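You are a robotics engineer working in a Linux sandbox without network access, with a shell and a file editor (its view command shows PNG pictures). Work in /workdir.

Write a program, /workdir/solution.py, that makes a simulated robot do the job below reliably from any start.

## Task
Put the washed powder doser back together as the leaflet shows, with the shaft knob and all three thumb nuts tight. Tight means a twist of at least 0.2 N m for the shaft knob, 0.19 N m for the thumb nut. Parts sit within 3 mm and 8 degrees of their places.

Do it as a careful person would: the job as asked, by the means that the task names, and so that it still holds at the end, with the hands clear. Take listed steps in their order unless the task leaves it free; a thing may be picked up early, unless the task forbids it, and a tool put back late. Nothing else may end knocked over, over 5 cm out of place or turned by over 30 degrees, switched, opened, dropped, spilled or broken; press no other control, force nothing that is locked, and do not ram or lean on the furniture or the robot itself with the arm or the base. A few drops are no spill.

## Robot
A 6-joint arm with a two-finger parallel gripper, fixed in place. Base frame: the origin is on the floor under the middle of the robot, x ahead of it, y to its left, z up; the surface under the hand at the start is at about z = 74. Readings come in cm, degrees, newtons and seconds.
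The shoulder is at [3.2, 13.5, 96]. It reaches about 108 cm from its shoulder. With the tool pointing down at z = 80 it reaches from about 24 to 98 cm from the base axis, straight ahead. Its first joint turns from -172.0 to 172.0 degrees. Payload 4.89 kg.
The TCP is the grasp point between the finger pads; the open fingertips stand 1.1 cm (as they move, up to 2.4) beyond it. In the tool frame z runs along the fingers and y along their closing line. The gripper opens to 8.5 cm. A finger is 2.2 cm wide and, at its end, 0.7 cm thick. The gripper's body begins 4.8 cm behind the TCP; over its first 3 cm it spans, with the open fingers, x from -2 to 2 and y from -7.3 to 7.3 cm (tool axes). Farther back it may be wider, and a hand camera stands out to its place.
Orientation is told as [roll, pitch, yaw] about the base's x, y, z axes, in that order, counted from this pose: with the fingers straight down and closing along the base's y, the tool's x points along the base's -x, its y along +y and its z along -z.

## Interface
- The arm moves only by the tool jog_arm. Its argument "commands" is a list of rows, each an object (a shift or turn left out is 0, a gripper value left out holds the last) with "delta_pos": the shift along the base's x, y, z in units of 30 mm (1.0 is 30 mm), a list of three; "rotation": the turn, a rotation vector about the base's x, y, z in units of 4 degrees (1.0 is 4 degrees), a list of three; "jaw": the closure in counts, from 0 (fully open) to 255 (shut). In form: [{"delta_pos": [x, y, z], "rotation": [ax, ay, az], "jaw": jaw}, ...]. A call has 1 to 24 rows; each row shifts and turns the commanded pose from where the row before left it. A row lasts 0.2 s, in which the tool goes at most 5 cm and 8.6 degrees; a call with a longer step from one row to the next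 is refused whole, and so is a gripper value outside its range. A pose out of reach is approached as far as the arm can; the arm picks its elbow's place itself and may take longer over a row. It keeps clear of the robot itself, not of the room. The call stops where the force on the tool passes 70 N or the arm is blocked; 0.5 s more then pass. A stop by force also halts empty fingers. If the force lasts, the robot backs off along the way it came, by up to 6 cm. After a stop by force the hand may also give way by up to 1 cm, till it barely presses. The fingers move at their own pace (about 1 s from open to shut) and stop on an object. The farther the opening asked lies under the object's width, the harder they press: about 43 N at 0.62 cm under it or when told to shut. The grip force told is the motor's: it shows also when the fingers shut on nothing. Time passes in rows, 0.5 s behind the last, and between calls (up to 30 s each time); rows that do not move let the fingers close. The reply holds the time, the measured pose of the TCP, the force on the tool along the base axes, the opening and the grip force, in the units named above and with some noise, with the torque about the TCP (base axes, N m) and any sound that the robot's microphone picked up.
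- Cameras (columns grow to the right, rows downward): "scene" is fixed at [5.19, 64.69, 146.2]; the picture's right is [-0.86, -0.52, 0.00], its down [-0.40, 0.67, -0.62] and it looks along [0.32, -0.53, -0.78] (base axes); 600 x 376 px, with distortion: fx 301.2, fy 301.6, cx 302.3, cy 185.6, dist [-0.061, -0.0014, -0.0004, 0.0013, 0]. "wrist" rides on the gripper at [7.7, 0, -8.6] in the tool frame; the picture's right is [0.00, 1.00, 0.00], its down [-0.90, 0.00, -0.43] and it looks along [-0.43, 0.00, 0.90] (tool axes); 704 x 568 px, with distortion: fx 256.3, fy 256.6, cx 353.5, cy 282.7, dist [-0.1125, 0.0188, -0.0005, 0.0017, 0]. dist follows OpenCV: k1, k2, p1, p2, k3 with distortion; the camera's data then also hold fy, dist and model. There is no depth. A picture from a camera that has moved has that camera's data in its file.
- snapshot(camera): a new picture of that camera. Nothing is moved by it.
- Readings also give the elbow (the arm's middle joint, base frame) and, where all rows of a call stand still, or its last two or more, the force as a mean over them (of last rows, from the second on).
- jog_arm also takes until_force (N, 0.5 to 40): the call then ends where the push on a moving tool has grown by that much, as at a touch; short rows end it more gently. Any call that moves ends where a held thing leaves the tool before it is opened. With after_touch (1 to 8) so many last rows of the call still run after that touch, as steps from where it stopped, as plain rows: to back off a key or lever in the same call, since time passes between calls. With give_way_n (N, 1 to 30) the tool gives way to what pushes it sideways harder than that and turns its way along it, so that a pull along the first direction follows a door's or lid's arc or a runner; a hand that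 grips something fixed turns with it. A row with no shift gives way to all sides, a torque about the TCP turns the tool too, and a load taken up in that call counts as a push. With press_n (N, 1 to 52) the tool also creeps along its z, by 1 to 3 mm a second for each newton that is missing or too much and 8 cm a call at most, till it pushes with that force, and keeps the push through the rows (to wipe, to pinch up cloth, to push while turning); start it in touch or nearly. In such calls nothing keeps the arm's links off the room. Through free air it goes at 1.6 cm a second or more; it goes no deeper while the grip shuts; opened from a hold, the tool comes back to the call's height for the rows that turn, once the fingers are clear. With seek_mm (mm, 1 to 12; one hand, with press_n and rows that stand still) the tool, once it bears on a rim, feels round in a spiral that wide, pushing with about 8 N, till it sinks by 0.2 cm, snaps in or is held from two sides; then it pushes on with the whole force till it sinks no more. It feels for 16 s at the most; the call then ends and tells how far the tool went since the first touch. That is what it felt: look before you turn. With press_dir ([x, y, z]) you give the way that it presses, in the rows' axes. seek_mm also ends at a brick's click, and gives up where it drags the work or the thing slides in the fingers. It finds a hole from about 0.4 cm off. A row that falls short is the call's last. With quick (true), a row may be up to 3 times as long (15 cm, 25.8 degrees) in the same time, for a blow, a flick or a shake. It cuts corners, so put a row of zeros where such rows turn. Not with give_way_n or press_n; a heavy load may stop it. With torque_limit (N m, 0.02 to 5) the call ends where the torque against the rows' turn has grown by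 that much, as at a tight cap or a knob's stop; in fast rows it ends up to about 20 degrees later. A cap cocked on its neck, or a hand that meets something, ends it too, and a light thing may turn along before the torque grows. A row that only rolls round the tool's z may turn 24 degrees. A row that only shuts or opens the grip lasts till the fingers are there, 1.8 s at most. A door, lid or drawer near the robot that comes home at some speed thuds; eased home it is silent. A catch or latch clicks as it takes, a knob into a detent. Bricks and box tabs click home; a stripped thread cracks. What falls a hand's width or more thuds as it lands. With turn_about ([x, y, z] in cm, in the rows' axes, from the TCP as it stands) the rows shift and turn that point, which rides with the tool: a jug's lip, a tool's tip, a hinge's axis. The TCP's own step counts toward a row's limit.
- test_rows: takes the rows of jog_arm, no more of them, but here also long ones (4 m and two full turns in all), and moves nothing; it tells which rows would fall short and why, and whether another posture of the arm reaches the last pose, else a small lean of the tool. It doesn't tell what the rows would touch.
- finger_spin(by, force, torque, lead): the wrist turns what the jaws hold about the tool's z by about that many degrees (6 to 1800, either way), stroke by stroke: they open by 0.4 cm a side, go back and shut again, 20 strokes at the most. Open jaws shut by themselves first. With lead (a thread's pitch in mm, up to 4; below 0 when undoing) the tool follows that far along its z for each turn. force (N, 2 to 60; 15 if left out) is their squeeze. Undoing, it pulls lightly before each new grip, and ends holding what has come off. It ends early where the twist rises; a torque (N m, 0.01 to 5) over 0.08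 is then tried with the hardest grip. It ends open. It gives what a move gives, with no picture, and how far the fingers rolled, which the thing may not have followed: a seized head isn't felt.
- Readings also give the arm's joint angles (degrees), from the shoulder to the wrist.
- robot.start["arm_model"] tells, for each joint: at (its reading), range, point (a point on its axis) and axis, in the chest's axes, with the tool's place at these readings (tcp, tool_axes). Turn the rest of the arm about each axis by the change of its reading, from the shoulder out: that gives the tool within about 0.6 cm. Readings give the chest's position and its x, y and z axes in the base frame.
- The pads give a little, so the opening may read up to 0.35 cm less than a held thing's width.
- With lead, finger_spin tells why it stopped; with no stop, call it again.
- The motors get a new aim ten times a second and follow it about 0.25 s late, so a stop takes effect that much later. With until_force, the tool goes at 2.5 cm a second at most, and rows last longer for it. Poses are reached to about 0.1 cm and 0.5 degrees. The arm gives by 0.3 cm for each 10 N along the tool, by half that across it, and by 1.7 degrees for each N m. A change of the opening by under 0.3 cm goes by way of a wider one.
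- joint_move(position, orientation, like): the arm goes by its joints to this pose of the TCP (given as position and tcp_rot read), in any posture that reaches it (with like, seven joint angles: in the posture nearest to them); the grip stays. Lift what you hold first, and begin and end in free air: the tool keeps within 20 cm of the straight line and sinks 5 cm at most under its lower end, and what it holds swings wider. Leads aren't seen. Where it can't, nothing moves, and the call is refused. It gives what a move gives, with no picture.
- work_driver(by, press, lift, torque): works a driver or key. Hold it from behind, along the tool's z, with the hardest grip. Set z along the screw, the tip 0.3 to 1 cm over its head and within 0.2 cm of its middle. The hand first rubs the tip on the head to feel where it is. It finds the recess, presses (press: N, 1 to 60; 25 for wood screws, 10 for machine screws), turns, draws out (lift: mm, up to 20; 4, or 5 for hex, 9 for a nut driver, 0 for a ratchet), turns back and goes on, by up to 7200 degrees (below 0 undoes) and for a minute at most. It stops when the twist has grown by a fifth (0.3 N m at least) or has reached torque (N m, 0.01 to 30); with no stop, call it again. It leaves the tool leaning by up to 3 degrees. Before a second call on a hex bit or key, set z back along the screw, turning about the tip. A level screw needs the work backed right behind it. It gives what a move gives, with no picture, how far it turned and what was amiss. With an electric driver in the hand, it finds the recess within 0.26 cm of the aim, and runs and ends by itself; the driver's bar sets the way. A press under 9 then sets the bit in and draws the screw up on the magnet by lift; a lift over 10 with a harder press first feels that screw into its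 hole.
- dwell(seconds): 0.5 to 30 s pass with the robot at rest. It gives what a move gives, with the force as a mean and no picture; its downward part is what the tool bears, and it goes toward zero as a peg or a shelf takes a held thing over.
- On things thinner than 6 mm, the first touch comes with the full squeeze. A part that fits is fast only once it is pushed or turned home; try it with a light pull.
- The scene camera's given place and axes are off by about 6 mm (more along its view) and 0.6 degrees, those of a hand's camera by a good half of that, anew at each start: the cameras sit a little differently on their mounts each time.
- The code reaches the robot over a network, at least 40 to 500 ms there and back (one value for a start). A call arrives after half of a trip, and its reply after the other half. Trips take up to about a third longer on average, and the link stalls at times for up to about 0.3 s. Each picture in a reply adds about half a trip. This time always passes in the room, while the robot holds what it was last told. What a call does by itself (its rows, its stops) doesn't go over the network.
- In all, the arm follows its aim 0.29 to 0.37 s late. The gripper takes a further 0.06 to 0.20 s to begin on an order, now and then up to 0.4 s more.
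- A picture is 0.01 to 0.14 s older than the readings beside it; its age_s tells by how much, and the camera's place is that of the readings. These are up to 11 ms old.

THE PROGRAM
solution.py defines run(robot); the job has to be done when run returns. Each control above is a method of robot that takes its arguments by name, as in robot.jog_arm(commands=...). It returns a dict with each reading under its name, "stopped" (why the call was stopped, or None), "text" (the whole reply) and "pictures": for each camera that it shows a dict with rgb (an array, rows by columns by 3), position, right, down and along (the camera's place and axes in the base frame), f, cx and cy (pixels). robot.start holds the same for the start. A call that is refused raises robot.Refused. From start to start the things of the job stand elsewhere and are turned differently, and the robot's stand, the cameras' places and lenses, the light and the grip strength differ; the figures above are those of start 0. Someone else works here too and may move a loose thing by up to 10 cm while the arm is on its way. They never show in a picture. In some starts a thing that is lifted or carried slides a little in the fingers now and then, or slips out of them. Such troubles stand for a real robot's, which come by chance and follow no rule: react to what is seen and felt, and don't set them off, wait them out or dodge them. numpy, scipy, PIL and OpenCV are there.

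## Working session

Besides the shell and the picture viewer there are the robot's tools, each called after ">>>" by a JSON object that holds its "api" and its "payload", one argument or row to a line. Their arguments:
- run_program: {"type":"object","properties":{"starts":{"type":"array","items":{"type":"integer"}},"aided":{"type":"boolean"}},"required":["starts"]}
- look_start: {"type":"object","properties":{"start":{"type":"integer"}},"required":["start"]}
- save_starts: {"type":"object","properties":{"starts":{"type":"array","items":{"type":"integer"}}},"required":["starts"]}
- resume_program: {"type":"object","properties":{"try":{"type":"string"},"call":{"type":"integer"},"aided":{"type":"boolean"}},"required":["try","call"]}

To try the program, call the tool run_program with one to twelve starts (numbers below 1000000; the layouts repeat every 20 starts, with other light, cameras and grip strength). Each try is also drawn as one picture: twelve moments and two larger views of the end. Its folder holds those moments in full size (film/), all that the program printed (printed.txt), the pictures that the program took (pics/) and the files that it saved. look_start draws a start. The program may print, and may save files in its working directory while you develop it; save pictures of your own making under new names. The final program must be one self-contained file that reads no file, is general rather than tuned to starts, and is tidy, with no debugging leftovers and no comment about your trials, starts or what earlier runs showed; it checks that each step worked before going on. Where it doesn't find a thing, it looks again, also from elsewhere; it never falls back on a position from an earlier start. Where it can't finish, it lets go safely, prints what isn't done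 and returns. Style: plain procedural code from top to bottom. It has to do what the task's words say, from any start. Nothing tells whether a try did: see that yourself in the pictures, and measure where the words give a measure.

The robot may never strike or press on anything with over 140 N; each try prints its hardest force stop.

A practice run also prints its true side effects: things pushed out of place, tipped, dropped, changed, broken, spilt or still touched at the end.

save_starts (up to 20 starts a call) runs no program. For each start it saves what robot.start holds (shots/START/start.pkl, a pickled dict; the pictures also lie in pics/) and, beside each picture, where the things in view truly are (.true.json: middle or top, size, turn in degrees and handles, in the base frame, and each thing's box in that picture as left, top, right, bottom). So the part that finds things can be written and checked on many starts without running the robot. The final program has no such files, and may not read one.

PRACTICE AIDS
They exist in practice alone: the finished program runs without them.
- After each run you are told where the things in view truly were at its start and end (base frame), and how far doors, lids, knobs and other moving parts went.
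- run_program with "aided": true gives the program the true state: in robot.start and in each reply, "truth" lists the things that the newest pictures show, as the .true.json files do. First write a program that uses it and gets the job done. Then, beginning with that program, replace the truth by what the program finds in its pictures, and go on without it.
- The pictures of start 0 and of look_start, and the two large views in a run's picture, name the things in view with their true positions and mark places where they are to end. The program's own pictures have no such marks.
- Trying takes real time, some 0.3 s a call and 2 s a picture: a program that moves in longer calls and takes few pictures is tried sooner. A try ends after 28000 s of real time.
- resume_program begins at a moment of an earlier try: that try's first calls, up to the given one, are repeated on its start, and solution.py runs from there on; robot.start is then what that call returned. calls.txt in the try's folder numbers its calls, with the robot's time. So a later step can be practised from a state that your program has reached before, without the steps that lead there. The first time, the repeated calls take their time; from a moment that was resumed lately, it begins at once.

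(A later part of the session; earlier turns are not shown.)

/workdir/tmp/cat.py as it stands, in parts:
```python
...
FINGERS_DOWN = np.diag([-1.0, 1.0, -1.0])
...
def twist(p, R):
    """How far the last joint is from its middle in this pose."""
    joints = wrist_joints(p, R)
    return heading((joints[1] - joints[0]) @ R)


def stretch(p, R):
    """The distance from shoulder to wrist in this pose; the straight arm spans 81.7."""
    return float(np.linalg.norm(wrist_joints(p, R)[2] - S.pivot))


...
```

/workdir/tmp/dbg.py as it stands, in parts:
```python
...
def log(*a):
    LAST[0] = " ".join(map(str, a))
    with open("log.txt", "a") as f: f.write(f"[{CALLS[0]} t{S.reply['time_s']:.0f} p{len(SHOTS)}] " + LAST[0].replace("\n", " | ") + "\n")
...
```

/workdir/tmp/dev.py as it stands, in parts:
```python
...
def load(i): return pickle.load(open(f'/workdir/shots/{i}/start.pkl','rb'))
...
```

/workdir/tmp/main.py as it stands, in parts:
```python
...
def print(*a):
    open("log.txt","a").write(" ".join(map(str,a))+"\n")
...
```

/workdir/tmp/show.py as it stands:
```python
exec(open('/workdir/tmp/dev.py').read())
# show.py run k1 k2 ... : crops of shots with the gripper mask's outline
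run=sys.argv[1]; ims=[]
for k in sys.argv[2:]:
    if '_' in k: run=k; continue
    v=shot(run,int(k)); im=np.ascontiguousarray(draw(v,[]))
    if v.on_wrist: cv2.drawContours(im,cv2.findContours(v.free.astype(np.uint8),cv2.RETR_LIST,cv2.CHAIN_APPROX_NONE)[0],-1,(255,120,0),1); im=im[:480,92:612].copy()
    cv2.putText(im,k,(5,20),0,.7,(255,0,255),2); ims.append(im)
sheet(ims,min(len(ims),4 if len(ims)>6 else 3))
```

>>> {"api": "run_program", "payload": {
  "starts": [2,7,8,12,17,18],
  "aided": true
}}

```text
start 2: the program ran to its end; ended at 1384 s after 573 calls; force stops 0; side effects: none; picture: runs/016_start2/film.png
truly, at the start (base frame, cm): white dosing disc middle [75.4, -0.8, 75.3], turned -142.0 degrees; blue dosing disc middle [42.9, -33.1, 75.1], turned -139.0 degrees; dosing sleeve middle [100.6, -13.9, 76.3], turned 123.0 degrees; dosing sleeve middle [93.8, -19.7, 76.3], turned 164.0 degrees; dosing sleeve middle [91.7, 8.7, 76.3], turned 71.0 degrees; dosing sleeve middle [86.1, 15.9, 76.3], turned 92.0 degrees; dosing sleeve middle [90.8, -12.9, 76.3], turned -132.0 degrees; dosing sleeve middle [84.9, 6.5, 76.3], turned 15.0 degrees; spacer ring middle [93.2, 20.8, 74.6], turned 87.0 degrees; powder wiper middle [51.5, -23.3, 75.1], turned 163.0 degrees; hopper bridge middle [64.1, -24.2, 74.5], turned -143.0 degrees; steel hopper middle [66.1, -57.3, 79.6], turned -114.0 degrees; lump screen middle [40.1, -65.2, 75.5], turned -129.0 degrees; hopper lid middle [31.0, -45.7, 75.5], turned -40.0 degrees; shaft knob middle [105.6, -1.3, 75.1], turned -47.0 degrees; thumb nut middle [81.5, -19.4, 74.8], turned 65.0 degrees
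truly, at the end (base frame, cm): white dosing disc middle [73.5, -31.1, 79.9], turned 166.0 degrees; blue dosing disc middle [73.5, -31.1, 83.5], turned -134.0 degrees; dosing sleeve middle [74.7, -26.5, 80.9], turned 63.0 degrees; dosing sleeve middle [69.0, -32.4, 80.9], turned 103.0 degrees; dosing sleeve middle [72.4, -35.9, 80.9], turned 63.0 degrees; dosing sleeve middle [78.2, -29.8, 80.9], turned -71.0 degrees; dosing sleeve middle [70.1, -27.8, 80.9], turned -14.0 degrees; powder wiper middle [75.7, -23.4, 84.5], turned -134.0 degrees; hopper bridge middle [76.9, -34.6, 85.7], turned 45.0 degrees; steel hopper middle [76.9, -34.5, 89.0], turned -96.0 degrees; hopper lid middle [76.9, -34.5, 95.5], turned 4.0 degrees; shaft knob middle [73.5, -31.1, 85.7], turned 67.0 degrees; thumb nut middle [69.9, -41.6, 87.0], turned -47.0 degrees; thumb nut middle [84.0, -27.4, 87.0], turned 75.0 degrees; thumb nut middle [77.8, -21.2, 86.5], turned -76.0 degrees; wiper rest middle [54.4, -41.7, 74.8], turned -135.0 degrees
nut: the fingers met something on their way down
The doser is assembled.

start 7: the program ran to its end; ended at 1361 s after 497 calls; force stops 0; side effects: none; picture: runs/016_start7/film.png
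truly, at the start (base frame, cm): white dosing disc middle [58.8, -7.4, 75.3], turned -145.0 degrees; blue dosing disc middle [18.4, -36.0, 75.1], turned -144.0 degrees; dosing sleeve middle [62.3, -20.9, 76.3], turned 139.0 degrees; dosing sleeve middle [71.8, 17.3, 76.3], turned 144.0 degrees; dosing sleeve middle [79.1, -3.8, 76.3], turned -156.0 degrees; dosing sleeve middle [68.9, -16.4, 76.3], turned 156.0 degrees; dosing sleeve middle [70.5, -25.1, 76.3], turned 99.0 degrees; dosing sleeve middle [56.9, 7.9, 76.3], turned 67.0 degrees; spacer ring middle [73.5, -0.2, 74.6], turned 156.0 degrees; powder wiper middle [45.5, -49.5, 75.1], turned 52.0 degrees; hopper bridge middle [43.6, -23.6, 74.5], turned -141.0 degrees; steel hopper middle [38.4, -62.4, 79.6], turned 131.0 degrees; lump screen middle [13.1, -54.6, 75.5], turned 116.0 degrees; hopper lid middle [25.9, -20.4, 75.5], turned -159.0 degrees; shaft knob middle [83.8, 2.5, 75.1], turned -97.0 degrees; thumb nut middle [43.9, -8.9, 74.8], turned 45.0 degrees
truly, at the end (base frame, cm): white dosing disc middle [52.3, -31.1, 79.9], turned 164.0 degrees; blue dosing disc middle [52.3, -31.1, 83.5], turned -76.0 degrees; dosing sleeve middle [51.0, -35.8, 80.9], turned -12.0 degrees; dosing sleeve middle [47.6, -32.4, 80.9], turned 23.0 degrees; dosing sleeve middle [53.7, -26.6, 80.9], turned 158.0 degrees; dosing sleeve middle [55.6, -34.6, 80.9], turned 87.0 degrees; dosing sleeve middle [57.0, -30.0, 80.9], turned 11.0 degrees; dosing sleeve middle [49.0, -27.7, 80.9], turned 36.0 degrees; powder wiper middle [54.4, -23.3, 84.5], turned -136.0 degrees; hopper bridge middle [43.6, -23.6, 74.5], turned -141.0 degrees; steel hopper middle [38.4, -62.4, 79.6], turned 131.0 degrees; lump screen middle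 [13.1, -54.6, 75.5], turned 116.0 degrees; hopper lid middle [25.9, -20.4, 75.5], turned -159.0 degrees; shaft knob middle [52.3, -31.1, 85.7], turned -3.0 degrees; thumb nut middle [56.6, -21.2, 86.5], turned 161.0 degrees; thumb nut middle [64.8, 14.4, 74.8], turned -103.0 degrees
sleeve: it isn't where it was
bridge: the fingers met something on their way down
bridge: the fingers met something on their way down
bridge: the fingers met something on their way down
bridge: the fingers met something on their way down
bridge: the fingers met something on their way down
bridge: the fingers met something on their way down
bridge: the fingers met something on their way down
Stopped: the bridge couldn't be fitted.
Not done: the bridge isn't fitted, the nut isn't fitted, the nut isn't fitted, the hopper isn't fitted, the screen isn't fitted, the lid isn't fitted.

start 8: the program ran to its end; ended at 2108 s after 882 calls; force stops 0; side effects: none; picture: runs/016_start8/film.png
truly, at the start (base frame, cm): white dosing disc middle [49.6, -7.1, 75.3], turned 142.0 degrees; blue dosing disc middle [22.5, -34.3, 75.1], turned -139.0 degrees; dosing sleeve middle [61.0, -19.1, 76.3], turned 108.0 degrees; dosing sleeve middle [67.9, -29.6, 76.3], turned 104.0 degrees; dosing sleeve middle [67.3, 0.1, 76.3], turned 111.0 degrees; dosing sleeve middle [74.3, -2.6, 76.3], turned -126.0 degrees; dosing sleeve middle [63.7, 7.9, 76.3], turned 25.0 degrees; dosing sleeve middle [66.4, -14.6, 76.3], turned -163.0 degrees; spacer ring middle [75.3, -19.8, 74.6], turned -6.0 degrees; powder wiper middle [33.6, -45.0, 75.4], turned -62.0 degrees; hopper bridge middle [35.0, -24.0, 74.5], turned -20.0 degrees; steel hopper middle [46.8, -61.9, 79.6], turned -50.0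 degrees; lump screen middle [5.6, -56.3, 75.5], turned 49.0 degrees; hopper lid middle [8.9, -43.2, 75.5], turned -56.0 degrees; shaft knob middle [67.8, 18.8, 75.1], turned 172.0 degrees; thumb nut middle [68.8, 10.7, 74.8], turned -142.0 degrees
truly, at the end (base frame, cm): white dosing disc middle [48.8, -34.7, 79.9], turned 46.0 degrees; blue dosing disc middle [48.8, -34.7, 83.5], turned -134.0 degrees; dosing sleeve middle [53.4, -33.4, 80.9], turned 48.0 degrees; dosing sleeve middle [45.3, -31.4, 80.9], turned 103.0 degrees; dosing sleeve middle [44.1, -36.0, 80.9], turned 131.0 degrees; dosing sleeve middle [47.6, -39.4, 80.9], turned -4.0 degrees; dosing sleeve middle [49.9, -30.1, 80.9], turned 151.0 degrees; powder wiper middle [50.8, -26.9, 84.5], turned -135.0 degrees; hopper bridge middle [52.1, -38.1, 85.7], turned -135.0 degrees; steel hopper middle [52.1, -38.1, 89.0], turned -36.0 degrees; hopper lid middle [52.0, -38.0, 95.5], turned -10.0 degrees; shaft knob middle [48.8, -34.7, 85.7], turned 117.0 degrees; thumb nut middle [45.1, -45.1, 87.0], turned -77.0 degrees; thumb nut middle [53.0, -24.8, 86.5], turned 43.0 degrees; thumb nut middle [59.2, -31.0, 87.0], turned 13.0 degrees; wiper rest middle [32.0, -42.7, 74.8], turned -128.0 degrees
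white disc: the arm was stopped in row 9: the held thing left the tool; the commanded pose is now the measured one
ring: the arm was stopped in row 15: the held thing left the tool; the commanded pose is now the measured one
sleeve: the arm was stopped in row 7: the held thing left the tool; the commanded pose is now the measured one
knob: the arm was stopped in row 1: the held thing left the tool; the commanded pose is now the measured one
wiper: the fingers met something on their way down
nut: the arm was stopped in row 16: the held thing left the tool; the commanded pose is now the measured one
The doser is assembled.

start 12: the program ran to its end; ended at 1744 s after 827 calls; force stops 0; side effects: none; picture: runs/016_start12/film.png
truly, at the start (base frame, cm): white dosing disc middle [50.7, 52.9, 75.3], turned -93.0 degrees; blue dosing disc middle [48.4, 3.7, 75.1], turned -86.0 degrees; dosing sleeve middle [66.9, 46.3, 76.3], turned 26.0 degrees; dosing sleeve middle [67.2, 67.9, 76.3], turned -120.0 degrees; dosing sleeve middle [73.6, 79.9, 76.3], turned 40.0 degrees; dosing sleeve middle [57.5, 29.7, 76.3], turned -107.0 degrees; dosing sleeve middle [64.0, 60.4, 76.3], turned 15.0 degrees; dosing sleeve middle [54.7, 64.7, 76.3], turned 79.0 degrees; spacer ring middle [72.4, 50.3, 74.6], turned 97.0 degrees; powder wiper middle [75.9, 10.9, 75.1], turned -4.0 degrees; hopper bridge middle [48.6, 29.1, 74.5], turned -92.0 degrees; steel hopper middle [72.3, -5.4, 80.2], turned -107.0 degrees; lump screen middle [47.9, -10.8, 75.5], turned -75.0 degrees; hopper lid middle [54.9, -25.0, 75.5], turned -91.0 degrees; shaft knob middle [53.1, 75.8, 75.1], turned 22.0 degrees; thumb nut middle [65.3, 54.7, 74.8], turned -106.0 degrees
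truly, at the end (base frame, cm): white dosing disc middle [69.0, 30.0, 79.9], turned -151.0 degrees; blue dosing disc middle [69.0, 30.0, 83.5], turned -91.0 degrees; dosing sleeve middle [71.4, 34.2, 80.9], turned 13.0 degrees; dosing sleeve middle [66.6, 25.9, 80.9], turned -90.0 degrees; dosing sleeve middle [71.3, 25.9, 80.9], turned 24.0 degrees; dosing sleeve middle [66.7, 34.2, 80.9], turned -30.0 degrees; dosing sleeve middle [64.2, 30.1, 80.9], turned 64.0 degrees; powder wiper middle [65.1, 37.0, 84.5], turned -88.0 degrees; hopper bridge middle [73.8, 29.9, 85.7], turned -90.0 degrees; steel hopper middle [73.8, 30.0, 89.0], turned -75.0 degrees; hopper lid middle [73.8, 29.9, 95.5], turned -31.0 degrees; shaft knob middle [69.0, 30.0, 85.7], turned 129.0 degrees; thumb nut middle [73.8, 40.0, 87.0], turned 13.0 degrees; thumb nut middle [73.8, 20.0, 87.0], turned 162.0 degrees; thumb nut middle [65.0, 40.0, 86.5], turned -91.0 degrees; wiper rest middle [63.0, 9.0, 74.8], turned -90.0 degrees
sleeve: the arm was stopped in row 14: the held thing left the tool; the commanded pose is now the measured one
bridge: it doesn't go onto its seat
nut: the fingers met something on their way down
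nut: the fingers met something on their way down
nut: the fingers met something on their way down
nut: the fingers met something on their way down
nut: the fingers met something on their way down
nut: the fingers met something on their way down
The doser is assembled.

start 17: the program ran to its end; ended at 1049 s after 509 calls; force stops 0; side effects: none; picture: runs/016_start17/film.png
truly, at the start (base frame, cm): white dosing disc middle [67.7, 2.7, 75.3], turned -133.0 degrees; blue dosing disc middle [31.8, -30.4, 75.1], turned 27.0 degrees; dosing sleeve middle [86.1, -13.0, 76.3], turned -17.0 degrees; dosing sleeve middle [39.6, -19.8, 76.3], turned 46.0 degrees; dosing sleeve middle [96.4, 5.3, 76.3], turned -132.0 degrees; dosing sleeve middle [79.6, -21.3, 76.3], turned 119.0 degrees; dosing sleeve middle [89.4, 1.9, 76.3], turned -66.0 degrees; dosing sleeve middle [96.8, -9.8, 76.3], turned -90.0 degrees; spacer ring middle [78.9, 13.5, 74.6], turned -7.0 degrees; powder wiper middle [56.8, -45.2, 75.1], turned -171.0 degrees; hopper bridge middle [53.6, -16.8, 74.5], turned -140.0 degrees; steel hopper middle [43.1, -56.0, 80.2], turned -130.0 degrees; lump screen middle [28.1, -61.4, 75.5], turned 8.0 degrees; hopper lid middle [17.6, -42.4, 75.5], turned -45.0 degrees; shaft knob middle [80.2, 6.3, 75.1], turned 20.0 degrees; thumb nut middle [55.3, 5.9, 74.8], turned 99.0 degrees
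truly, at the end (base frame, cm): white dosing disc middle [62.9, -27.6, 79.9], turned -136.0 degrees; blue dosing disc middle [62.9, -27.6, 83.5], turned 44.0 degrees; dosing sleeve middle [64.3, -23.0, 80.9], turned -61.0 degrees; dosing sleeve middle [67.5, -26.4, 80.9], turned 121.0 degrees; dosing sleeve middle [61.6, -32.2, 80.9], turned -43.0 degrees; dosing sleeve middle [58.3, -28.8, 80.9], turned -21.0 degrees; dosing sleeve middle [59.6, -24.1, 80.9], turned -91.0 degrees; powder wiper middle [65.0, -19.8, 84.5], turned -135.0 degrees; hopper bridge middle [66.3, -30.9, 85.7], turned 45.0 degrees; steel hopper middle [66.3, -31.0, 89.0], turned -100.0 degrees; hopper lid middle [66.3, -30.9, 95.5], turned 0.0 degrees; shaft knob middle [62.9, -27.6, 85.7], turned 116.0 degrees; thumb nut middle [73.4, -23.9, 87.0], turned -139.0 degrees; thumb nut middle [59.3, -38.0, 87.0], turned 143.0 degrees; thumb nut middle [67.2, -17.7, 86.5], turned 164.0 degrees; leaflet middle [98.2, -29.0, 87.3], turned -136.0 degrees
The doser is assembled.

start 18: the program ran to its end; ended at 1423 s after 492 calls; force stops 0; side effects: none; picture: runs/016_start18/film.png
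truly, at the start (base frame, cm): white dosing disc middle [62.0, -32.8, 75.3], turned -130.0 degrees; blue dosing disc middle [28.7, -70.1, 75.1], turned -136.0 degrees; dosing sleeve middle [37.4, -51.5, 76.3], turned 77.0 degrees; dosing sleeve middle [74.6, -42.9, 76.3], turned 137.0 degrees; dosing sleeve middle [70.4, -52.3, 76.3], turned 167.0 degrees; dosing sleeve middle [83.2, -49.2, 76.3], turned -142.0 degrees; dosing sleeve middle [80.0, -34.6, 76.3], turned 109.0 degrees; dosing sleeve middle [63.1, -50.3, 76.3], turned -20.0 degrees; spacer ring middle [72.0, -59.0, 74.6], turned 139.0 degrees; powder wiper middle [48.5, -79.6, 75.6], turned 12.0 degrees; hopper bridge middle [47.7, -57.0, 74.5], turned 27.0 degrees; steel hopper middle [46.0, -92.2, 80.2], turned -141.0 degrees; lump screen middle [17.8, -94.6, 75.5], turned -55.0 degrees; hopper lid middle [11.6, -83.1, 75.5], turned -158.0 degrees; shaft knob middle [67.7, -20.5, 75.1], turned 89.0 degrees; thumb nut middle [77.7, -26.2, 74.8], turned -103.0 degrees
truly, at the end (base frame, cm): white dosing disc middle [59.4, -66.5, 79.9], turned -136.0 degrees; blue dosing disc middle [59.4, -66.5, 83.5], turned -136.0 degrees; dosing sleeve middle [60.8, -61.9, 80.9], turned 77.0 degrees; dosing sleeve middle [56.1, -63.0, 80.9], turned 166.0 degrees; dosing sleeve middle [64.1, -65.4, 80.9], turned 76.0 degrees; dosing sleeve middle [54.8, -67.6, 80.9], turned 125.0 degrees; dosing sleeve middle [58.1, -71.1, 80.9], turned 75.0 degrees; dosing sleeve middle [62.7, -70.0, 80.9], turned 26.0 degrees; powder wiper middle [48.5, -79.6, 75.6], turned 12.0 degrees; hopper bridge middle [47.7, -57.0, 74.5], turned 27.0 degrees; steel hopper middle [46.0, -92.2, 80.2], turned -141.0 degrees; lump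 screen middle [17.8, -94.6, 75.5], turned -55.0 degrees; hopper lid middle [11.6, -83.1, 75.5], turned -158.0 degrees; shaft knob middle [59.4, -66.5, 85.7], turned -124.0 degrees; thumb nut middle [77.7, -26.2, 74.8], turned -103.0 degrees; thumb nut middle [67.7, -47.1, 74.8], turned 105.0 degrees
knob: the arm was stopped in row 22: the held thing left the tool; the commanded pose is now the measured one
wiper: the fingers didn't close on it
wiper: the fingers didn't close on it
wiper: the fingers didn't close on it
wiper: the fingers didn't close on it
wiper: the fingers didn't close on it
wiper: the fingers didn't close on it
wiper: the fingers didn't close on it
Stopped: the wiper couldn't be fitted.
Not done: the wiper isn't fitted, the nut isn't fitted, the bridge isn't fitted, the nut isn't fitted, the nut isn't fitted, the hopper isn't fitted, the screen isn't fitted, the lid isn't fitted.
```

```bash
cd /workdir; cat > tmp/lg.sh <<'EOF'
#!/bin/bash
# lg.sh run start from to : log lines ; tr for trace
awk -v a=$3 -v b=$4 '{n=substr($1,2)+0; if(n>=a&&n<=b)print}' /workdir/runs/$1_start$2/log.txt | grep -v -E "steady|CHECK| step | stroke " | cut -c1-${5:-150}
EOF
cat > tmp/tr.sh <<'EOF'
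#!/bin/bash
awk -v a=$3 -v b=$4 '{if($1>=a&&$1<=b)print}' /workdir/runs/$1_start$2/trace.txt | sed -e 's/joint angles.*chest axes[^|]*//' -e 's/time_s/t/; s/position/p/; s/tcp_rot/r/; s/ft_force/f/; s/wrist_torque/tq/; s/finger_force/ff/; s/mean force[^|]*|//' | cut -c1-260
EOF
chmod +x tmp/lg.sh tmp/tr.sh; for s in 2 7 8 12 17 18; do echo == $s; grep -E "HITCH|screwed" runs/016_start$s/log.txt | sed 's/the arm was stopped in//; s/; the commanded.*one//' | cut -c1-120; done
```

```text
== 2
[271 t646 p69] screwed knob 0.39 2165
[342 t821 p80] screwed nut 0.43 2179
[409 t979 p89] screwed nut 0.295 2177
[419 t1006 p91] HITCH nut the fingers met something on their way down [ 78.6 -20.5  96.3] 4.15
[511 t1260 p109] screwed nut 0.365 2171
== 7
[72 t212 p26] HITCH sleeve it isn't where it was [ 70.5 -25.3  83.6] 4.06
[262 t719 p71] screwed knob 0.34 2166
[342 t917 p82] screwed nut 0.455 2198
[351 t934 p84] HITCH bridge the fingers met something on their way down [ 42.4 -22.3  84.4] 2.69
[376 t1014 p92] HITCH bridge the fingers met something on their way down [ 42.4 -22.4  84.5] 2.69
[400 t1085 p100] HITCH bridge the fingers met something on their way down [ 42.4 -22.2  84.2] 2.68
[424 t1153 p108] HITCH bridge the fingers met something on their way down [ 42.4 -22.6  84.7] 2.8
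[447 t1221 p116] HITCH bridge the fingers met something on their way down [ 42.6 -22.4  84.6] 2.74
[471 t1290 p124] HITCH bridge the fingers met something on their way down [ 42.6 -22.3  84.6] 2.75
[495 t1357 p132] HITCH bridge the fingers met something on their way down [ 42.6 -22.4  84.9] 2.75
== 8
[41 t114 p17] HITCH white disc  row 9: the held thing left the tool [49.4 -8.4 92.3] 0.01
[86 t238 p31] HITCH ring  row 15: the held thing left the tool [ 60.5 -27.9  91.3] 0.01
[149 t390 p50] HITCH sleeve  row 7: the held thing left the tool [ 60.9 -19.1  93.6] 0.0
[288 t702 p89] HITCH knob  row 1: the held thing left the tool [ 59.8 -21.5  92. ] 0.04
[354 t894 p99] screwed knob 0.344 2173
[368 t926 p103] HITCH wiper the fingers met something on their way down [ 33.6 -45.3  84.9] 4.22
[559 t1445 p159] HITCH nut  row 16: the held thing left the tool [63.4 -8.4 91.3] 0.0
[627 t1621 p169] screwed nut 0.38 2247
[742 t1831 p178] screwed nut 0.29 2181
[820 t1988 p182] screwed nut 0.29 2179
== 12
[96 t220 p32] HITCH sleeve  row 14: the held thing left the tool [71.3 35.  94.4] 0.0
[280 t607 p78] screwed knob 0.34 2166
[358 t776 p89] screwed nut 0.345 2191
[388 t832 p95] HITCH bridge it doesn't go onto its seat [75.7 30.2 91.6] 0.91
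[521 t1076 p110] screwed nut 0.285 2170
[530 t1096 p112] HITCH nut the fingers met something on their way down [59.1 36.2 84.3] 4.19
[554 t1160 p120] HITCH nut the fingers met something on their way down [59.2 36.2 84.3] 4.21
[578 t1222 p128] HITCH nut the fingers met something on their way down [59.1 36.1 84.3] 4.22
[602 t1284 p136] HITCH nut the fingers met something on their way down [59.2 36.2 84.3] 4.21
[625 t1348 p144] HITCH nut the fingers met something on their way down [59.4 35.9 86.9] 4.33
[649 t1412 p152] HITCH nut the fingers met something on their way down [59.1 36.2 84.3] 4.09
[768 t1642 p164] screwed nut 0.295 2171
== 17
[250 t517 p63] screwed knob 0.305 2182
[328 t681 p74] screwed nut 0.385 2210
[393 t822 p83] screwed nut 0.325 2175
[450 t947 p87] screwed nut 0.3 2172
== 18
[217 t536 p63] HITCH knob  row 22: the held thing left the tool [ 62.2 -50.8  91.9] 0.0
[275 t727 p73] screwed knob 0.335 2167
[292 t768 p77] HITCH wiper the fingers didn't close on it [ 50.5 -75.7  89.5] 3.09
[325 t880 p87] HITCH wiper the fingers didn't close on it [ 50.7 -74.9  92. ] 3.07
[358 t993 p97] HITCH wiper the fingers didn't close on it [ 50.4 -74.8  92. ] 3.09
[391 t1103 p107] HITCH wiper the fingers didn't close on it [ 50.4 -74.5  91.8] 3.06
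[424 t1205 p117] HITCH wiper the fingers didn't close on it [ 50.5 -74.9  91.8] 3.08
[457 t1315 p127] HITCH wiper the fingers didn't close on it [ 50.6 -75.   92. ] 3.06
[490 t1418 p137] HITCH wiper the fingers didn't close on it [ 50.7 -74.9  91.8] 3.08
```

```bash
cd /workdir; tmp/lg.sh 016 7 342 376; echo; tmp/lg.sh 016 18 276 325; echo; tmp/lg.sh 016 12 522 555;  tmp/lg.sh 016 12 650 700; echo; tmp/lg.sh 016 2 410 420; python3 tmp/show.py 016_start7 83 84 016_start18 75 76 77 016_start12 111 112 016_start2 91
```

```text
[342 t917 p82] screwed nut 0.455 2198
[342 t917 p82] plan bridge 0.89
[342 t917 p82] take bridge [ 43.5 -23.7  74. ] tilt 0 grip [0.   1.72 2.63] 0.96 lean 0
[345 t923 p83] remeasure bridge [0.06 0.02 0.  ] [0. 0. 0.] 0.94
[347 t925 p84] remeasure bridge [0.01 0.02 0.  ] [0. 0. 0.] 0.81
[349 t930 p84] down [-0.01  0.01  0.69] [-0.3  0.2  0.5]
[351 t934 p84] HITCH bridge the fingers met something on their way down [ 42.4 -22.3  84.4] 2.69
[359 t954 p87] recognise bridge [ 43.5 -23.7  74.5] -> [ 43.5 -23.6  74.5] tilt 1 0.97
[366 t984 p90] recognise bridge [ 43.5 -23.6  74.5] -> [ 43.5 -23.6  74.6] tilt 0 0.94
[366 t984 p90] missed {}
[366 t984 p90] plan bridge 0.86
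[366 t984 p90] take bridge [ 43.5 -23.6  74. ] tilt 0 grip [0.   1.72 2.63] 0.96 lean 0
[370 t1003 p91] remeasure bridge [-0.01 -0.    0.  ] [0. 0. 0.] 0.97
[372 t1006 p92] remeasure bridge [ 0.   -0.02  0.  ] [0. 0. 0.] 0.89
[374 t1010 p92] down [-0.06 -0.13  0.79] [-0.4 -0.5  0.1]
[376 t1014 p92] HITCH bridge the fingers met something on their way down [ 42.4 -22.4  84.5] 2.69

[284 t748 p76] remeasure wiper [ 0.02 -0.06 -0.01] [-2.8  1.1 -0.5] 0.91
[286 t751 p77] remeasure wiper [-0.04  0.03  0.09] [ 1.3  0.6 -0.1] 0.96
[288 t760 p77] down [5.09 3.38 3.76] [ 0.5  0.  -0.2]
[290 t763 p77] shut 0.0 23.8 [5.07 3.49 3.76] [-0.7 -0.7 -0.4]
[292 t768 p77] HITCH wiper the fingers didn't close on it [ 50.5 -75.7  89.5] 3.09
[299 t786 p80] recognise wiper [ 48.6 -79.6  74. ] -> [ 48.5 -79.5  75.5] tilt 11 0.94
[306 t821 p83] recognise wiper [ 48.5 -79.5  75.5] -> [ 48.5 -79.5  75.5] tilt 10 0.87
[306 t821 p83] missed {}
[306 t821 p83] plan wiper -1.24
[306 t821 p83] detour 0.02
[306 t821 p83] take wiper [ 48.5 -79.5  75.5] tilt 10 grip [-3.32  0.    2.68] 2.2 lean 44
[315 t858 p86] remeasure wiper [ 0.03 -0.03 -0.02] [-2.3 -0.7  0.3] 0.92
[318 t862 p87] remeasure wiper [ 0.  0. -0.] [ 0.3 -0.  -0. ] 0.94
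[321 t871 p87] down [6.01 3.61 6.67] [-0.4 -0.1  0.6]
[323 t875 p87] shut 0.0 24.1 [5.99 3.59 6.67] [ 0.2  0.5 -1.3]
[325 t880 p87] HITCH wiper the fingers didn't close on it [ 50.7 -74.9  92. ] 3.07

[524 t1087 p111] remeasure nut [0.1  0.02 0.  ] [0. 0. 0.] 1.0
[526 t1089 p112] remeasure nut [-0.08  0.01  0.  ] [ 0.  0. -0.] 0.97
[528 t1093 p112] down [0.06 0.1  0.49] [-1.3 -0.5  0. ]
[530 t1096 p112] HITCH nut the fingers met something on their way down [59.1 36.2 84.3] 4.19
[537 t1110 p115] recognise nut [58.9 36.2 74.8] -> [59.3 36.2 74.8] tilt 18 0.83
[544 t1133 p118] recognise nut [59.3 36.2 74.8] -> [59.2 36.2 74.8] tilt 6 0.8
[544 t1133 p118] missed {}
[544 t1133 p118] plan nut -0.19
[544 t1133 p118] detour 0.23
[544 t1133 p118] take nut [59.3 36.2 74. ] tilt 0 grip [-0.   -0.    2.85] 2.4 lean 0
[548 t1151 p119] remeasure nut [-0.05  0.05  0.  ] [ 0.  0. -0.] 0.79
[550 t1153 p120] remeasure nut [-0.05 -0.02  0.  ] [ 0.  0. -0.] 0.93
[552 t1156 p120] down [0.14 0.01 0.45] [ 0.  -0.4  1.2]
[554 t1160 p120] HITCH nut the fingers met something on their way down [59.2 36.2 84.3] 4.21
[656 t1425 p155] recognise nut [59.  36.2 74.8] -> [59.2 36.2 74.7] tilt 4 0.82
[663 t1448 p158] recognise nut [59.2 36.2 74.7] -> [59.2 36.2 74.8] tilt 10 0.8
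[663 t1448 p158] missed {}
[663 t1448 p158] plan nut -0.35
[663 t1448 p158] detour 0.24
[663 t1448 p158] take nut [59.3 36.1 74.1] tilt 10 grip [-0.   -0.    2.85] 2.4 lean 10
[671 t1476 p161] remeasure nut [-0.04 -0.01 -0.03] [-0.8  1.3 -0.2] 0.9
[673 t1478 p162] remeasure nut [-0.06  0.09 -0.04] [3.8 3.4 0.3] 1.0
[675 t1481 p162] down [ 0.1  -0.06  0.03] [-0.6  0.7 -0.3]
[677 t1484 p162] shut 2.45 27.5 [ 0.1  -0.06  0.05] [0.7 0.7 0.1]
[678 t1484 p163] grip [-0.14 -0.02  0.01] [0.1 0.1 0. ]
[678 t1484 p163] way out [-0.6  0.5  0. ]
[684 t1496 p164] in hand [-0.07 -0.05  0.13 -0.    0.58 -0.  ] 0.94 w 2.45 
[684 t1496 p164] put nut 0 0.46 [73.72 20.1  89.06]
[686 t1499 p164] touch True [-0.06 -0.07  0.81]
[689 t1510 p164] first turn None 300 [ 0.6 -2.   1.3] [0.01, -0.02, 0.02] 2.45

[413 t994 p90] remeasure nut [ 0.02 -0.04  0.  ] [ 0.  0. -0.] 1.0
[415 t996 p91] remeasure nut [-0.02 -0.01  0.  ] [ 0.  0. -0.] 1.0
[417 t1002 p91] down [-3.31 -1.5  12.79] [0.7 1.3 0.8]
[419 t1006 p91] HITCH nut the fingers met something on their way down [ 78.6 -20.5  96.3] 4.15
```

View /workdir/tmp/v.png

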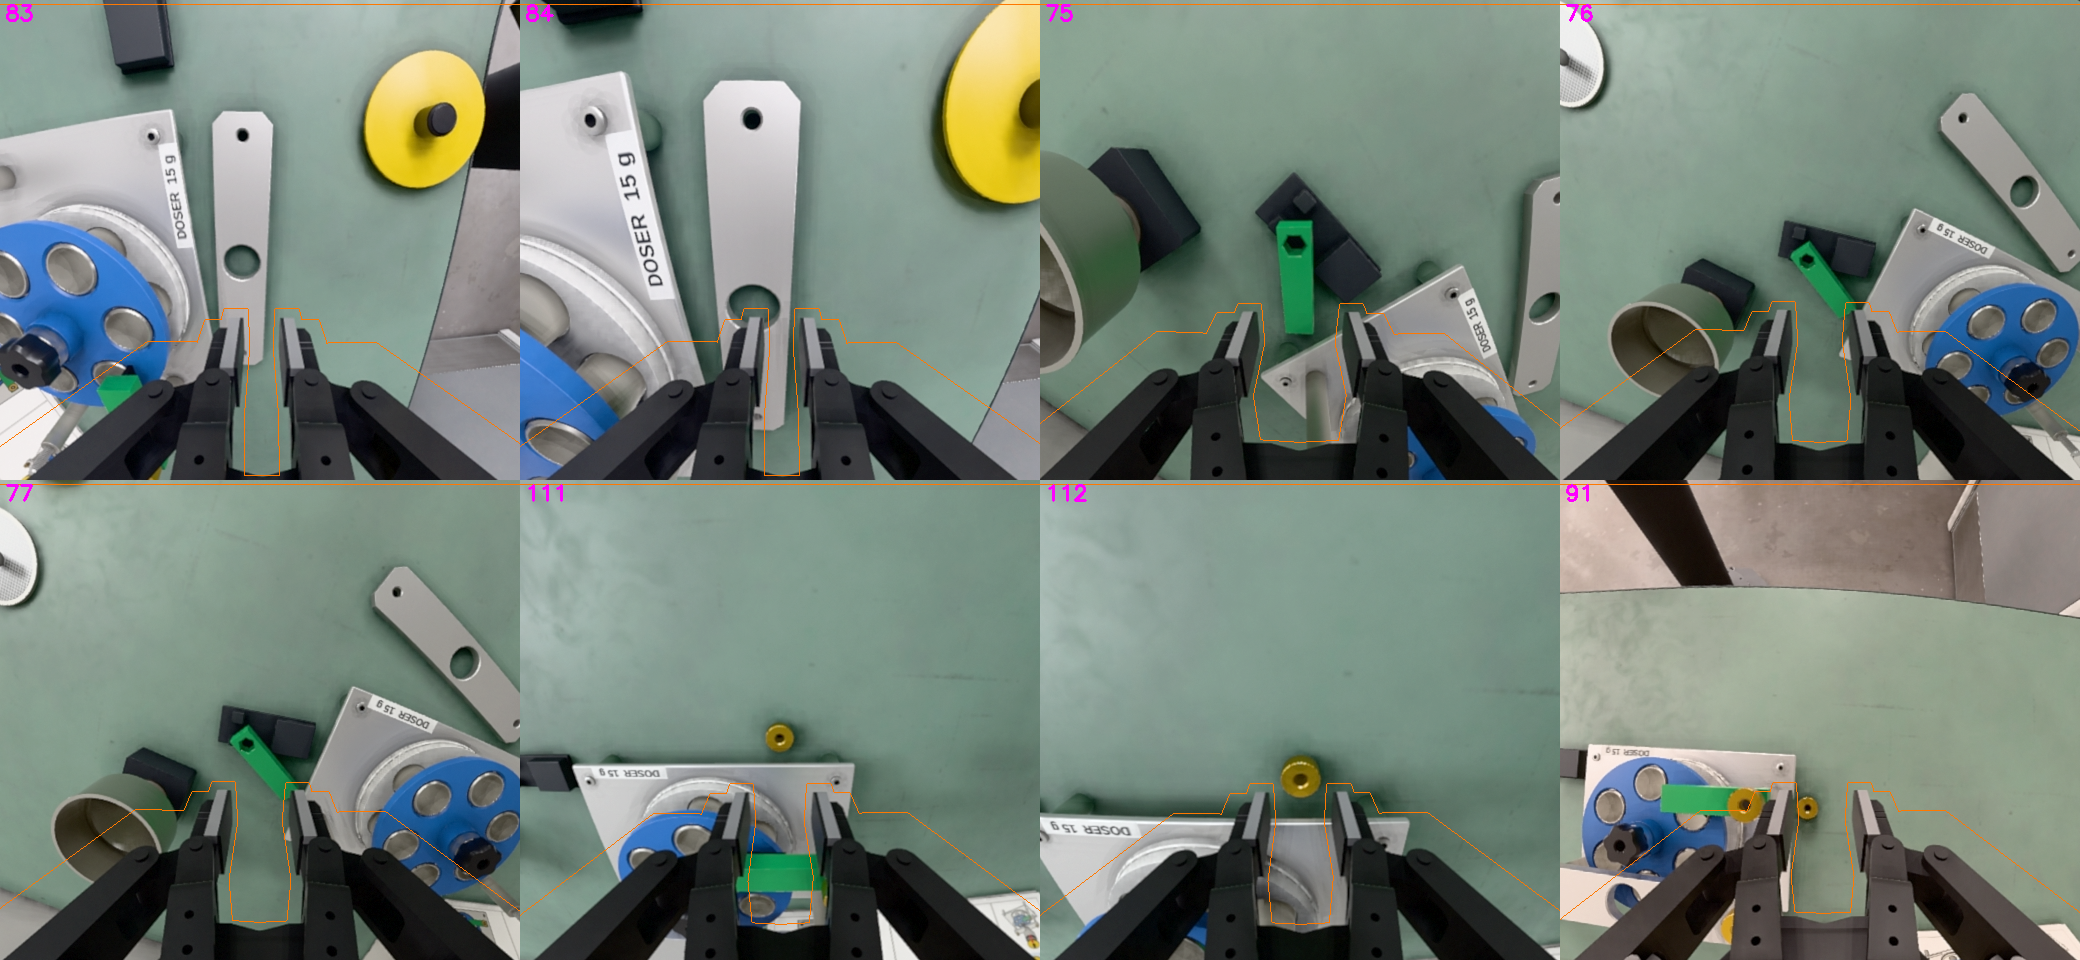

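```bash
cd /workdir; tmp/lg.sh 016 18 275 277; awk '$1>=281&&$1<=288' runs/016_start18/trace.txt | sed -e 's/ft_force.*joint angles/ja/; s/| elbow.*chest axes[^|]*//' | cut -c1-420; tmp/lg.sh 016 2 409 410; awk '$1>=410&&$1<=417' runs/016_start2/trace.txt | sed -e 's/ft_force.*joint angles/ja/; s/| elbow.*chest axes[^|]*//' | cut -c1-420; tmp/lg.sh 016 2 420 470; python3 - <<'EOF'
import pickle
d=pickle.load(open('/workdir/shots/0/start.pkl','rb')); print(d['arm_model'])
EOF
```

```text
[275 t727 p73] screwed knob 0.335 2167
[275 t727 p73] plan wiper -0.55
[275 t727 p73] detour -0.08
[275 t727 p73] take wiper [ 48.5 -79.5  75.5] tilt 8 grip [-2.85  0.    2.85] 2.2 lean 34
281 jog_arm 24 {} time_s: 745.2 | position: [46.7, -79.04, 91.56] | tcp_rot: [-1.4, 5.2, -19.7] | ja: [-70.1, 74.1, 0.0, 3.5, 75.3, 94.9, -50.3] 
282 jog_arm 10 {} time_s: 746.6 | position: [46.44, -78.96, 91.58] | tcp_rot: [-0.8, 4.9, -23.3] | ja: [-70.4, 74.4, 0.0, 2.7, 74.3, 94.1, -47.1] 
283 jog_arm 1 {} time_s: 748.5 | position: [46.45, -78.96, 91.57] | tcp_rot: [-0.7, 4.9, -23.2] | ja: [-70.4, 74.4, 0.0, 2.7, 74.3, 94.1, -47.1] 
284 snapshot 0 {'camera': 'wrist'} taken
285 jog_arm 24 {} time_s: 751.3 | position: [46.38, -78.84, 91.27] | tcp_rot: [-1.0, 5.4, -26.3] | ja: [-70.4, 74.6, 0.0, 2.6, 74.0, 94.4, -44.0] 
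286 snapshot 0 {'camera': 'wrist'} taken
287 jog_arm 24 {} time_s: 754.2 | position: [46.26, -78.86, 90.99] | tcp_rot: [-1.3, 5.7, -29.8] | ja: [-70.3, 75.5, 0.0, 1.2, 73.2, 94.7, -40.4] 
288 jog_arm 21 {'until_force': 6} time_s: 759.6 | position: [51.08, -76.98, 82.4] | tcp_rot: [-1.3, 5.8, -29.8] | ja: [-67.0, 74.2, 0.0, 16.3, 86.7, 94.5, -37.1] 
[409 t979 p89] screwed nut 0.295 2177
[409 t979 p89] plan nut -inf
[409 t979 p89] detour 0.44
[409 t979 p89] take nut [ 81.5 -19.5  74. ] tilt 0 grip [0.93 0.93 2.87] 2.4 lean 48
410 jog_arm 24 {} time_s: 991.4 | position: [82.15, -17.66, 93.51] | tcp_rot: [0.1, 28.3, -44.8] | ja: [-25.8, 70.3, 0.0, 6.3, 49.7, 81.0, 16.9] 
411 jog_arm 16 {} time_s: 992.5 | position: [81.97, -17.51, 93.45] | tcp_rot: [0.1, 28.3, -43.3] | ja: [-25.5, 69.9, 0.0, 7.3, 50.0, 81.6, 15.7] 
412 jog_arm 1 {} time_s: 994.3 | position: [81.96, -17.49, 93.46] | tcp_rot: [0.3, 28.6, -43.2] | ja: [-25.6, 70.3, 0.0, 6.4, 49.4, 81.3, 15.6] 
413 snapshot 0 {'camera': 'wrist'} taken
414 jog_arm 16 {} time_s: 996.2 | position: [81.87, -17.5, 93.15] | tcp_rot: [0.4, 28.6, -41.7] | ja: [-25.4, 70.5, 0.0, 6.5, 49.5, 82.0, 14.4] 
415 snapshot 0 {'camera': 'wrist'} taken
416 jog_arm 16 {} time_s: 998.3 | position: [81.8, -17.44, 92.85] | tcp_rot: [0.4, 28.9, -39.8] | ja: [-25.2, 73.2, 0.0, 1.3, 46.5, 82.6, 12.8] 
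417 jog_arm 22 {'until_force': 6} time_s: 1001.6 | position: [79.15, -20.08, 89.66] | tcp_rot: [0.3, 28.9, -39.9] | ja: [-27.5, 62.0, 0.0, 28.5, 62.3, 83.8, 10.9] | stopped in row 13: the force on the tool changed by as much as was asked; the commanded pose now lies on the row's line, as far along as the tool got
[426 t1021 p94] recognise nut [ 81.5 -19.2  74.8] -> [ 81.5 -19.5  74.8] tilt 7 0.94
[433 t1046 p97] recognise nut [ 81.5 -19.5  74.8] -> [ 81.6 -19.3  75.4] tilt 87 0.79
[433 t1046 p97] missed {}
[433 t1046 p97] plan nut -inf
[433 t1046 p97] detour -0.27
[433 t1046 p97] take nut [ 82.2 -18.8  75.3] tilt 87 grip [-1.72 -0.06 -0.33] 2.43 lean 20
[442 t1082 p100] remeasure nut [ 0.08  0.05 -0.31] [-0.2  0.8  1.7] 0.67
[444 t1084 p101] remeasure nut [-0.06  0.06 -0.03] [0.4 1.1 4.2] 0.49
[446 t1088 p101] down [ 0.07  0.11 -0.01] [-0.7 -0.1 -0.2]
[448 t1091 p101] shut 2.46 42.7 [0.06 0.12 0.  ] [ 0.1 -0.3  0.3]
[449 t1091 p102] grip [-0.   -0.   -0.12] [ 0.  -0.1  0.1]
[453 t1106 p102] laid nut [ 41.8 -35.2  75.2] tilt 87 [ 0.08  0.06 -0.14] 2.46
[461 t1128 p105] recognise nut [ 42.  -36.   75.2] -> [ 42.1 -36.1  74.8] tilt 1 0.82
[461 t1128 p105] plan nut 1.15
[461 t1128 p105] take nut [ 42.1 -36.1  74. ] tilt 0 grip [-0.   -0.    2.85] 2.4 lean 0
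[464 t1140 p106] remeasure nut [-0.04  0.03  0.  ] [ 0.  0. -0.] 0.76
[466 t1142 p107] remeasure nut [ 0.01 -0.01  0.  ] [ 0.  0. -0.] 0.86
[468 t1146 p107] down [0.02 0.12 0.03] [0.3 0.4 0.8]
[470 t1148 p107] shut 2.49 42.9 [0.01 0.12 0.04] [ 0.6 -0.2  0.5]
{'at': [11.68, -3.09, 0.0, 94.77, 91.72, 90.02, 11.65], 'range': [[-170.0, 170.0], [-95.0, 112.0], [0.0, 0.0], [2.0, 164.0], [-66.0, 273.0], [-170.0, 170.0], [-175.0, 175.0]], 'point': [[6.0, 0.0, 0.0], [3.21, 13.51, 0.0], [3.21, 13.51, 0.0], [3.61, 0.22, 42.44], [41.98, 8.15, 41.29], [39.41, 20.59, 41.29], [49.21, 22.61, 31.3]], 'axis': [[0.0, 0.0, 1.0], [-0.2024, 0.9793, 0.0], [0.0, 0.0, 0.0], [-0.2024, 0.9793, 0.0], [0.2024, -0.9793, 0.0], [-0.9793, -0.2024, -0.0007], [0.0008, -0.0002, -1.0]], 'slides': [False, False, False, False, False, False, False], 'tcp': [49.22, 22.61, 17.09], 'tool_axes': [[-1.0, -0.0005, -0.0008], [-0.0005, 1.0, -0.0002], [0.0008, -0.0002, -1.0]]}
```

```bash
cd /workdir; awk '$1==282||$1==287' runs/016_start18/trace.txt | cut -c250-900; grep -h steady runs/016_start*/log.txt | python3 -c "
import sys,re,numpy as np
for l in sys.stdin:
    m=re.search(r'steady \[(.*?)\]',l); e=np.array(m.group(1).split(),float)
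    if np.abs(e[:3]).max()>.5 or np.abs(e[3:]).max()>2: print(l.strip()[:90])
" | head -50; cat > tmp/t32.py <<'EOF'
exec(open('/workdir/tmp/dev.py').read())
import re
for run in ('016_start18','016_start2'):
  out=[]
  for l in open(f'runs/{run}/trace.txt'):
    m=re.search(r'position: (\[.*?\]) \| tcp_rot: (\[.*?\]).*joint angles: (\[.*?\])',l)
    if m:
        p,r,j=[np.array(eval(g)) for g in m.groups()]; R=Rotation.from_euler('xyz',r,degrees=True).as_matrix()@FINGERS_DOWN
        true=np.sqrt(42.5**2+39.2**2+2*42.5*39.2*np.cos(np.radians(j[3])))
        out.append((stretch(p,R)-true,true,j[3],twist(p,R)-j[6]))
  out=np.array(out); print(np.percentile(out[:,0],[0,5,50,95,100]), out[:,1].max(), np.percentile(out[:,3],[0,5,50,95,100]), out[out[:,2]<15][:,0].round(2)[:20])
EOF
python3 tmp/t32.py
```

```text
7.1] | elbow: [20.24, -38.31, 107.1] | out of reach, approached as far as the arm can: row 1 (row 1: joint 3 at its end (1 is at the shoulder); short by 0.2 cm and 3.0 degrees) | joints allow a turn about the tool's z of: [220.0, -120.0] | chest position: [0.0, 0.01, 96.0] | chest axes: [[1.0, 0.0, 0.0], [0.0, 1.0, 0.0], [0.0, 0.0, 1.0]]
 -40.4] | elbow: [20.54, -38.35, 106.55] | out of reach, approached as far as the arm can: row 1 (row 1: joint 3 at its end (1 is at the shoulder); short by 0.3 cm and 3.0 degrees) | joints allow a turn about the tool's z of: [210.0, -130.0] | chest position: [0.0, 0.01, 96.0] | chest axes: [[1.0, 0.0, 0.0], [0.0, 1.0, 0.0], [0.0, 0.0, 1.0]]
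[622 t1342 p144] steady [ 0.19 -0.24  1.48 -0.95 -0.76 -0.44] [8. 8. 8.]
[282 t747 p75] steady [  6.54   3.43   3.65 -37.83  -4.66 142.26] [4. 4. 4.]
[285 t751 p76] steady [  2.3    2.17   9.42 -34.23  -0.3  140.05] [1. 1. 1.]
[287 t754 p77] steady [  1.24   1.88  10.65 -33.18  -0.74 137.32] [1. 1. 1.]
[314 t858 p85] steady [  8.66   4.15   4.4  -51.13  -6.15 144.53] [8. 8. 8.]
[317 t862 p86] steady [  3.61   2.57   9.63 -49.86  -1.41 140.8 ] [1. 1. 1.]
[320 t867 p87] steady [  2.21   2.32  10.7  -48.82  -0.36 138.28] [1. 1. 1.]
[347 t971 p95] steady [  8.29   4.27   4.58 -50.55  -5.08 141.83] [8. 8. 8.]
[350 t975 p96] steady [  3.15   2.64   9.71 -48.87   0.06 138.37] [1. 1. 1.]
[353 t979 p97] steady [  1.77   2.4   10.81 -47.92   0.84 135.68] [1. 1. 1.]
[380 t1081 p105] steady [  8.57   4.12   4.36 -50.05  -5.7  142.73] [8. 8. 8.]
[383 t1085 p106] steady [  3.35   2.68   9.65 -48.54  -0.12 138.63] [1. 1. 1.]
[386 t1089 p107] steady [  1.95   2.35  10.77 -47.47   1.   136.16] [1. 1. 1.]
[413 t1183 p115] steady [  8.81   3.98   4.57 -51.47  -6.72 144.23] [8. 8. 8.]
[416 t1187 p116] steady [  3.61   2.5    9.64 -49.72  -0.56 140.41] [1. 1. 1.]
[419 t1192 p117] steady [  2.16   2.19  10.69 -48.04   0.77 138.09] [1. 1. 1.]
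[446 t1294 p125] steady [  8.54   4.13   4.54 -51.29  -6.84 144.93] [8. 8. 8.]
[449 t1298 p126] steady [  3.54   2.38   9.74 -50.45  -1.13 140.8 ] [1. 1. 1.]
[452 t1302 p127] steady [  2.17   2.18  10.86 -48.89  -0.03 138.55] [1. 1. 1.]
[479 t1397 p135] steady [  8.7    3.88   4.48 -51.9   -7.2  144.72] [8. 8. 8.]
[482 t1401 p136] steady [  3.48   2.41   9.74 -49.91  -2.16 141.48] [1. 1. 1.]
[485 t1405 p137] steady [  2.07   2.14  10.77 -48.77  -1.15 139.07] [1. 1. 1.]
[411 t992 p89] steady [ -0.88  -5.86   8.91   0.41 -21.77 -87.42] [2. 2. 2.]
[414 t996 p90] steady [ -1.51  -1.26  13.63   0.96 -21.36 -86.05] [1. 1. 1.]
[416 t998 p91] steady [ -1.74   0.05  14.6    1.3  -20.92 -84.2 ] [1. 1. 1.]
[417 t1083 p119] steady [-0.02 -0.04  1.51 -0.13  0.14  0.24] [8. 8. 8.]
[-0.039 -0.016  0.012  0.049  0.066] 81.69624197470358 [-310.122 -210.435   18.471  245.835  330.62 ] [ 0.   -0.02 -0.02  0.01 -0.01  0.01  0.    0.04 -0.   -0.    0.    0.01 -0.01 -0.01 -0.01 -0.    0.03 -0.02  0.01  0.03]
[-0.039 -0.019  0.018  0.051  0.079] 81.6947512038762 [-311.015 -301.861    5.723  320.726  327.397] [ 0.03  0.03  0.02 -0.    0.03 -0.01  0.  ]
```

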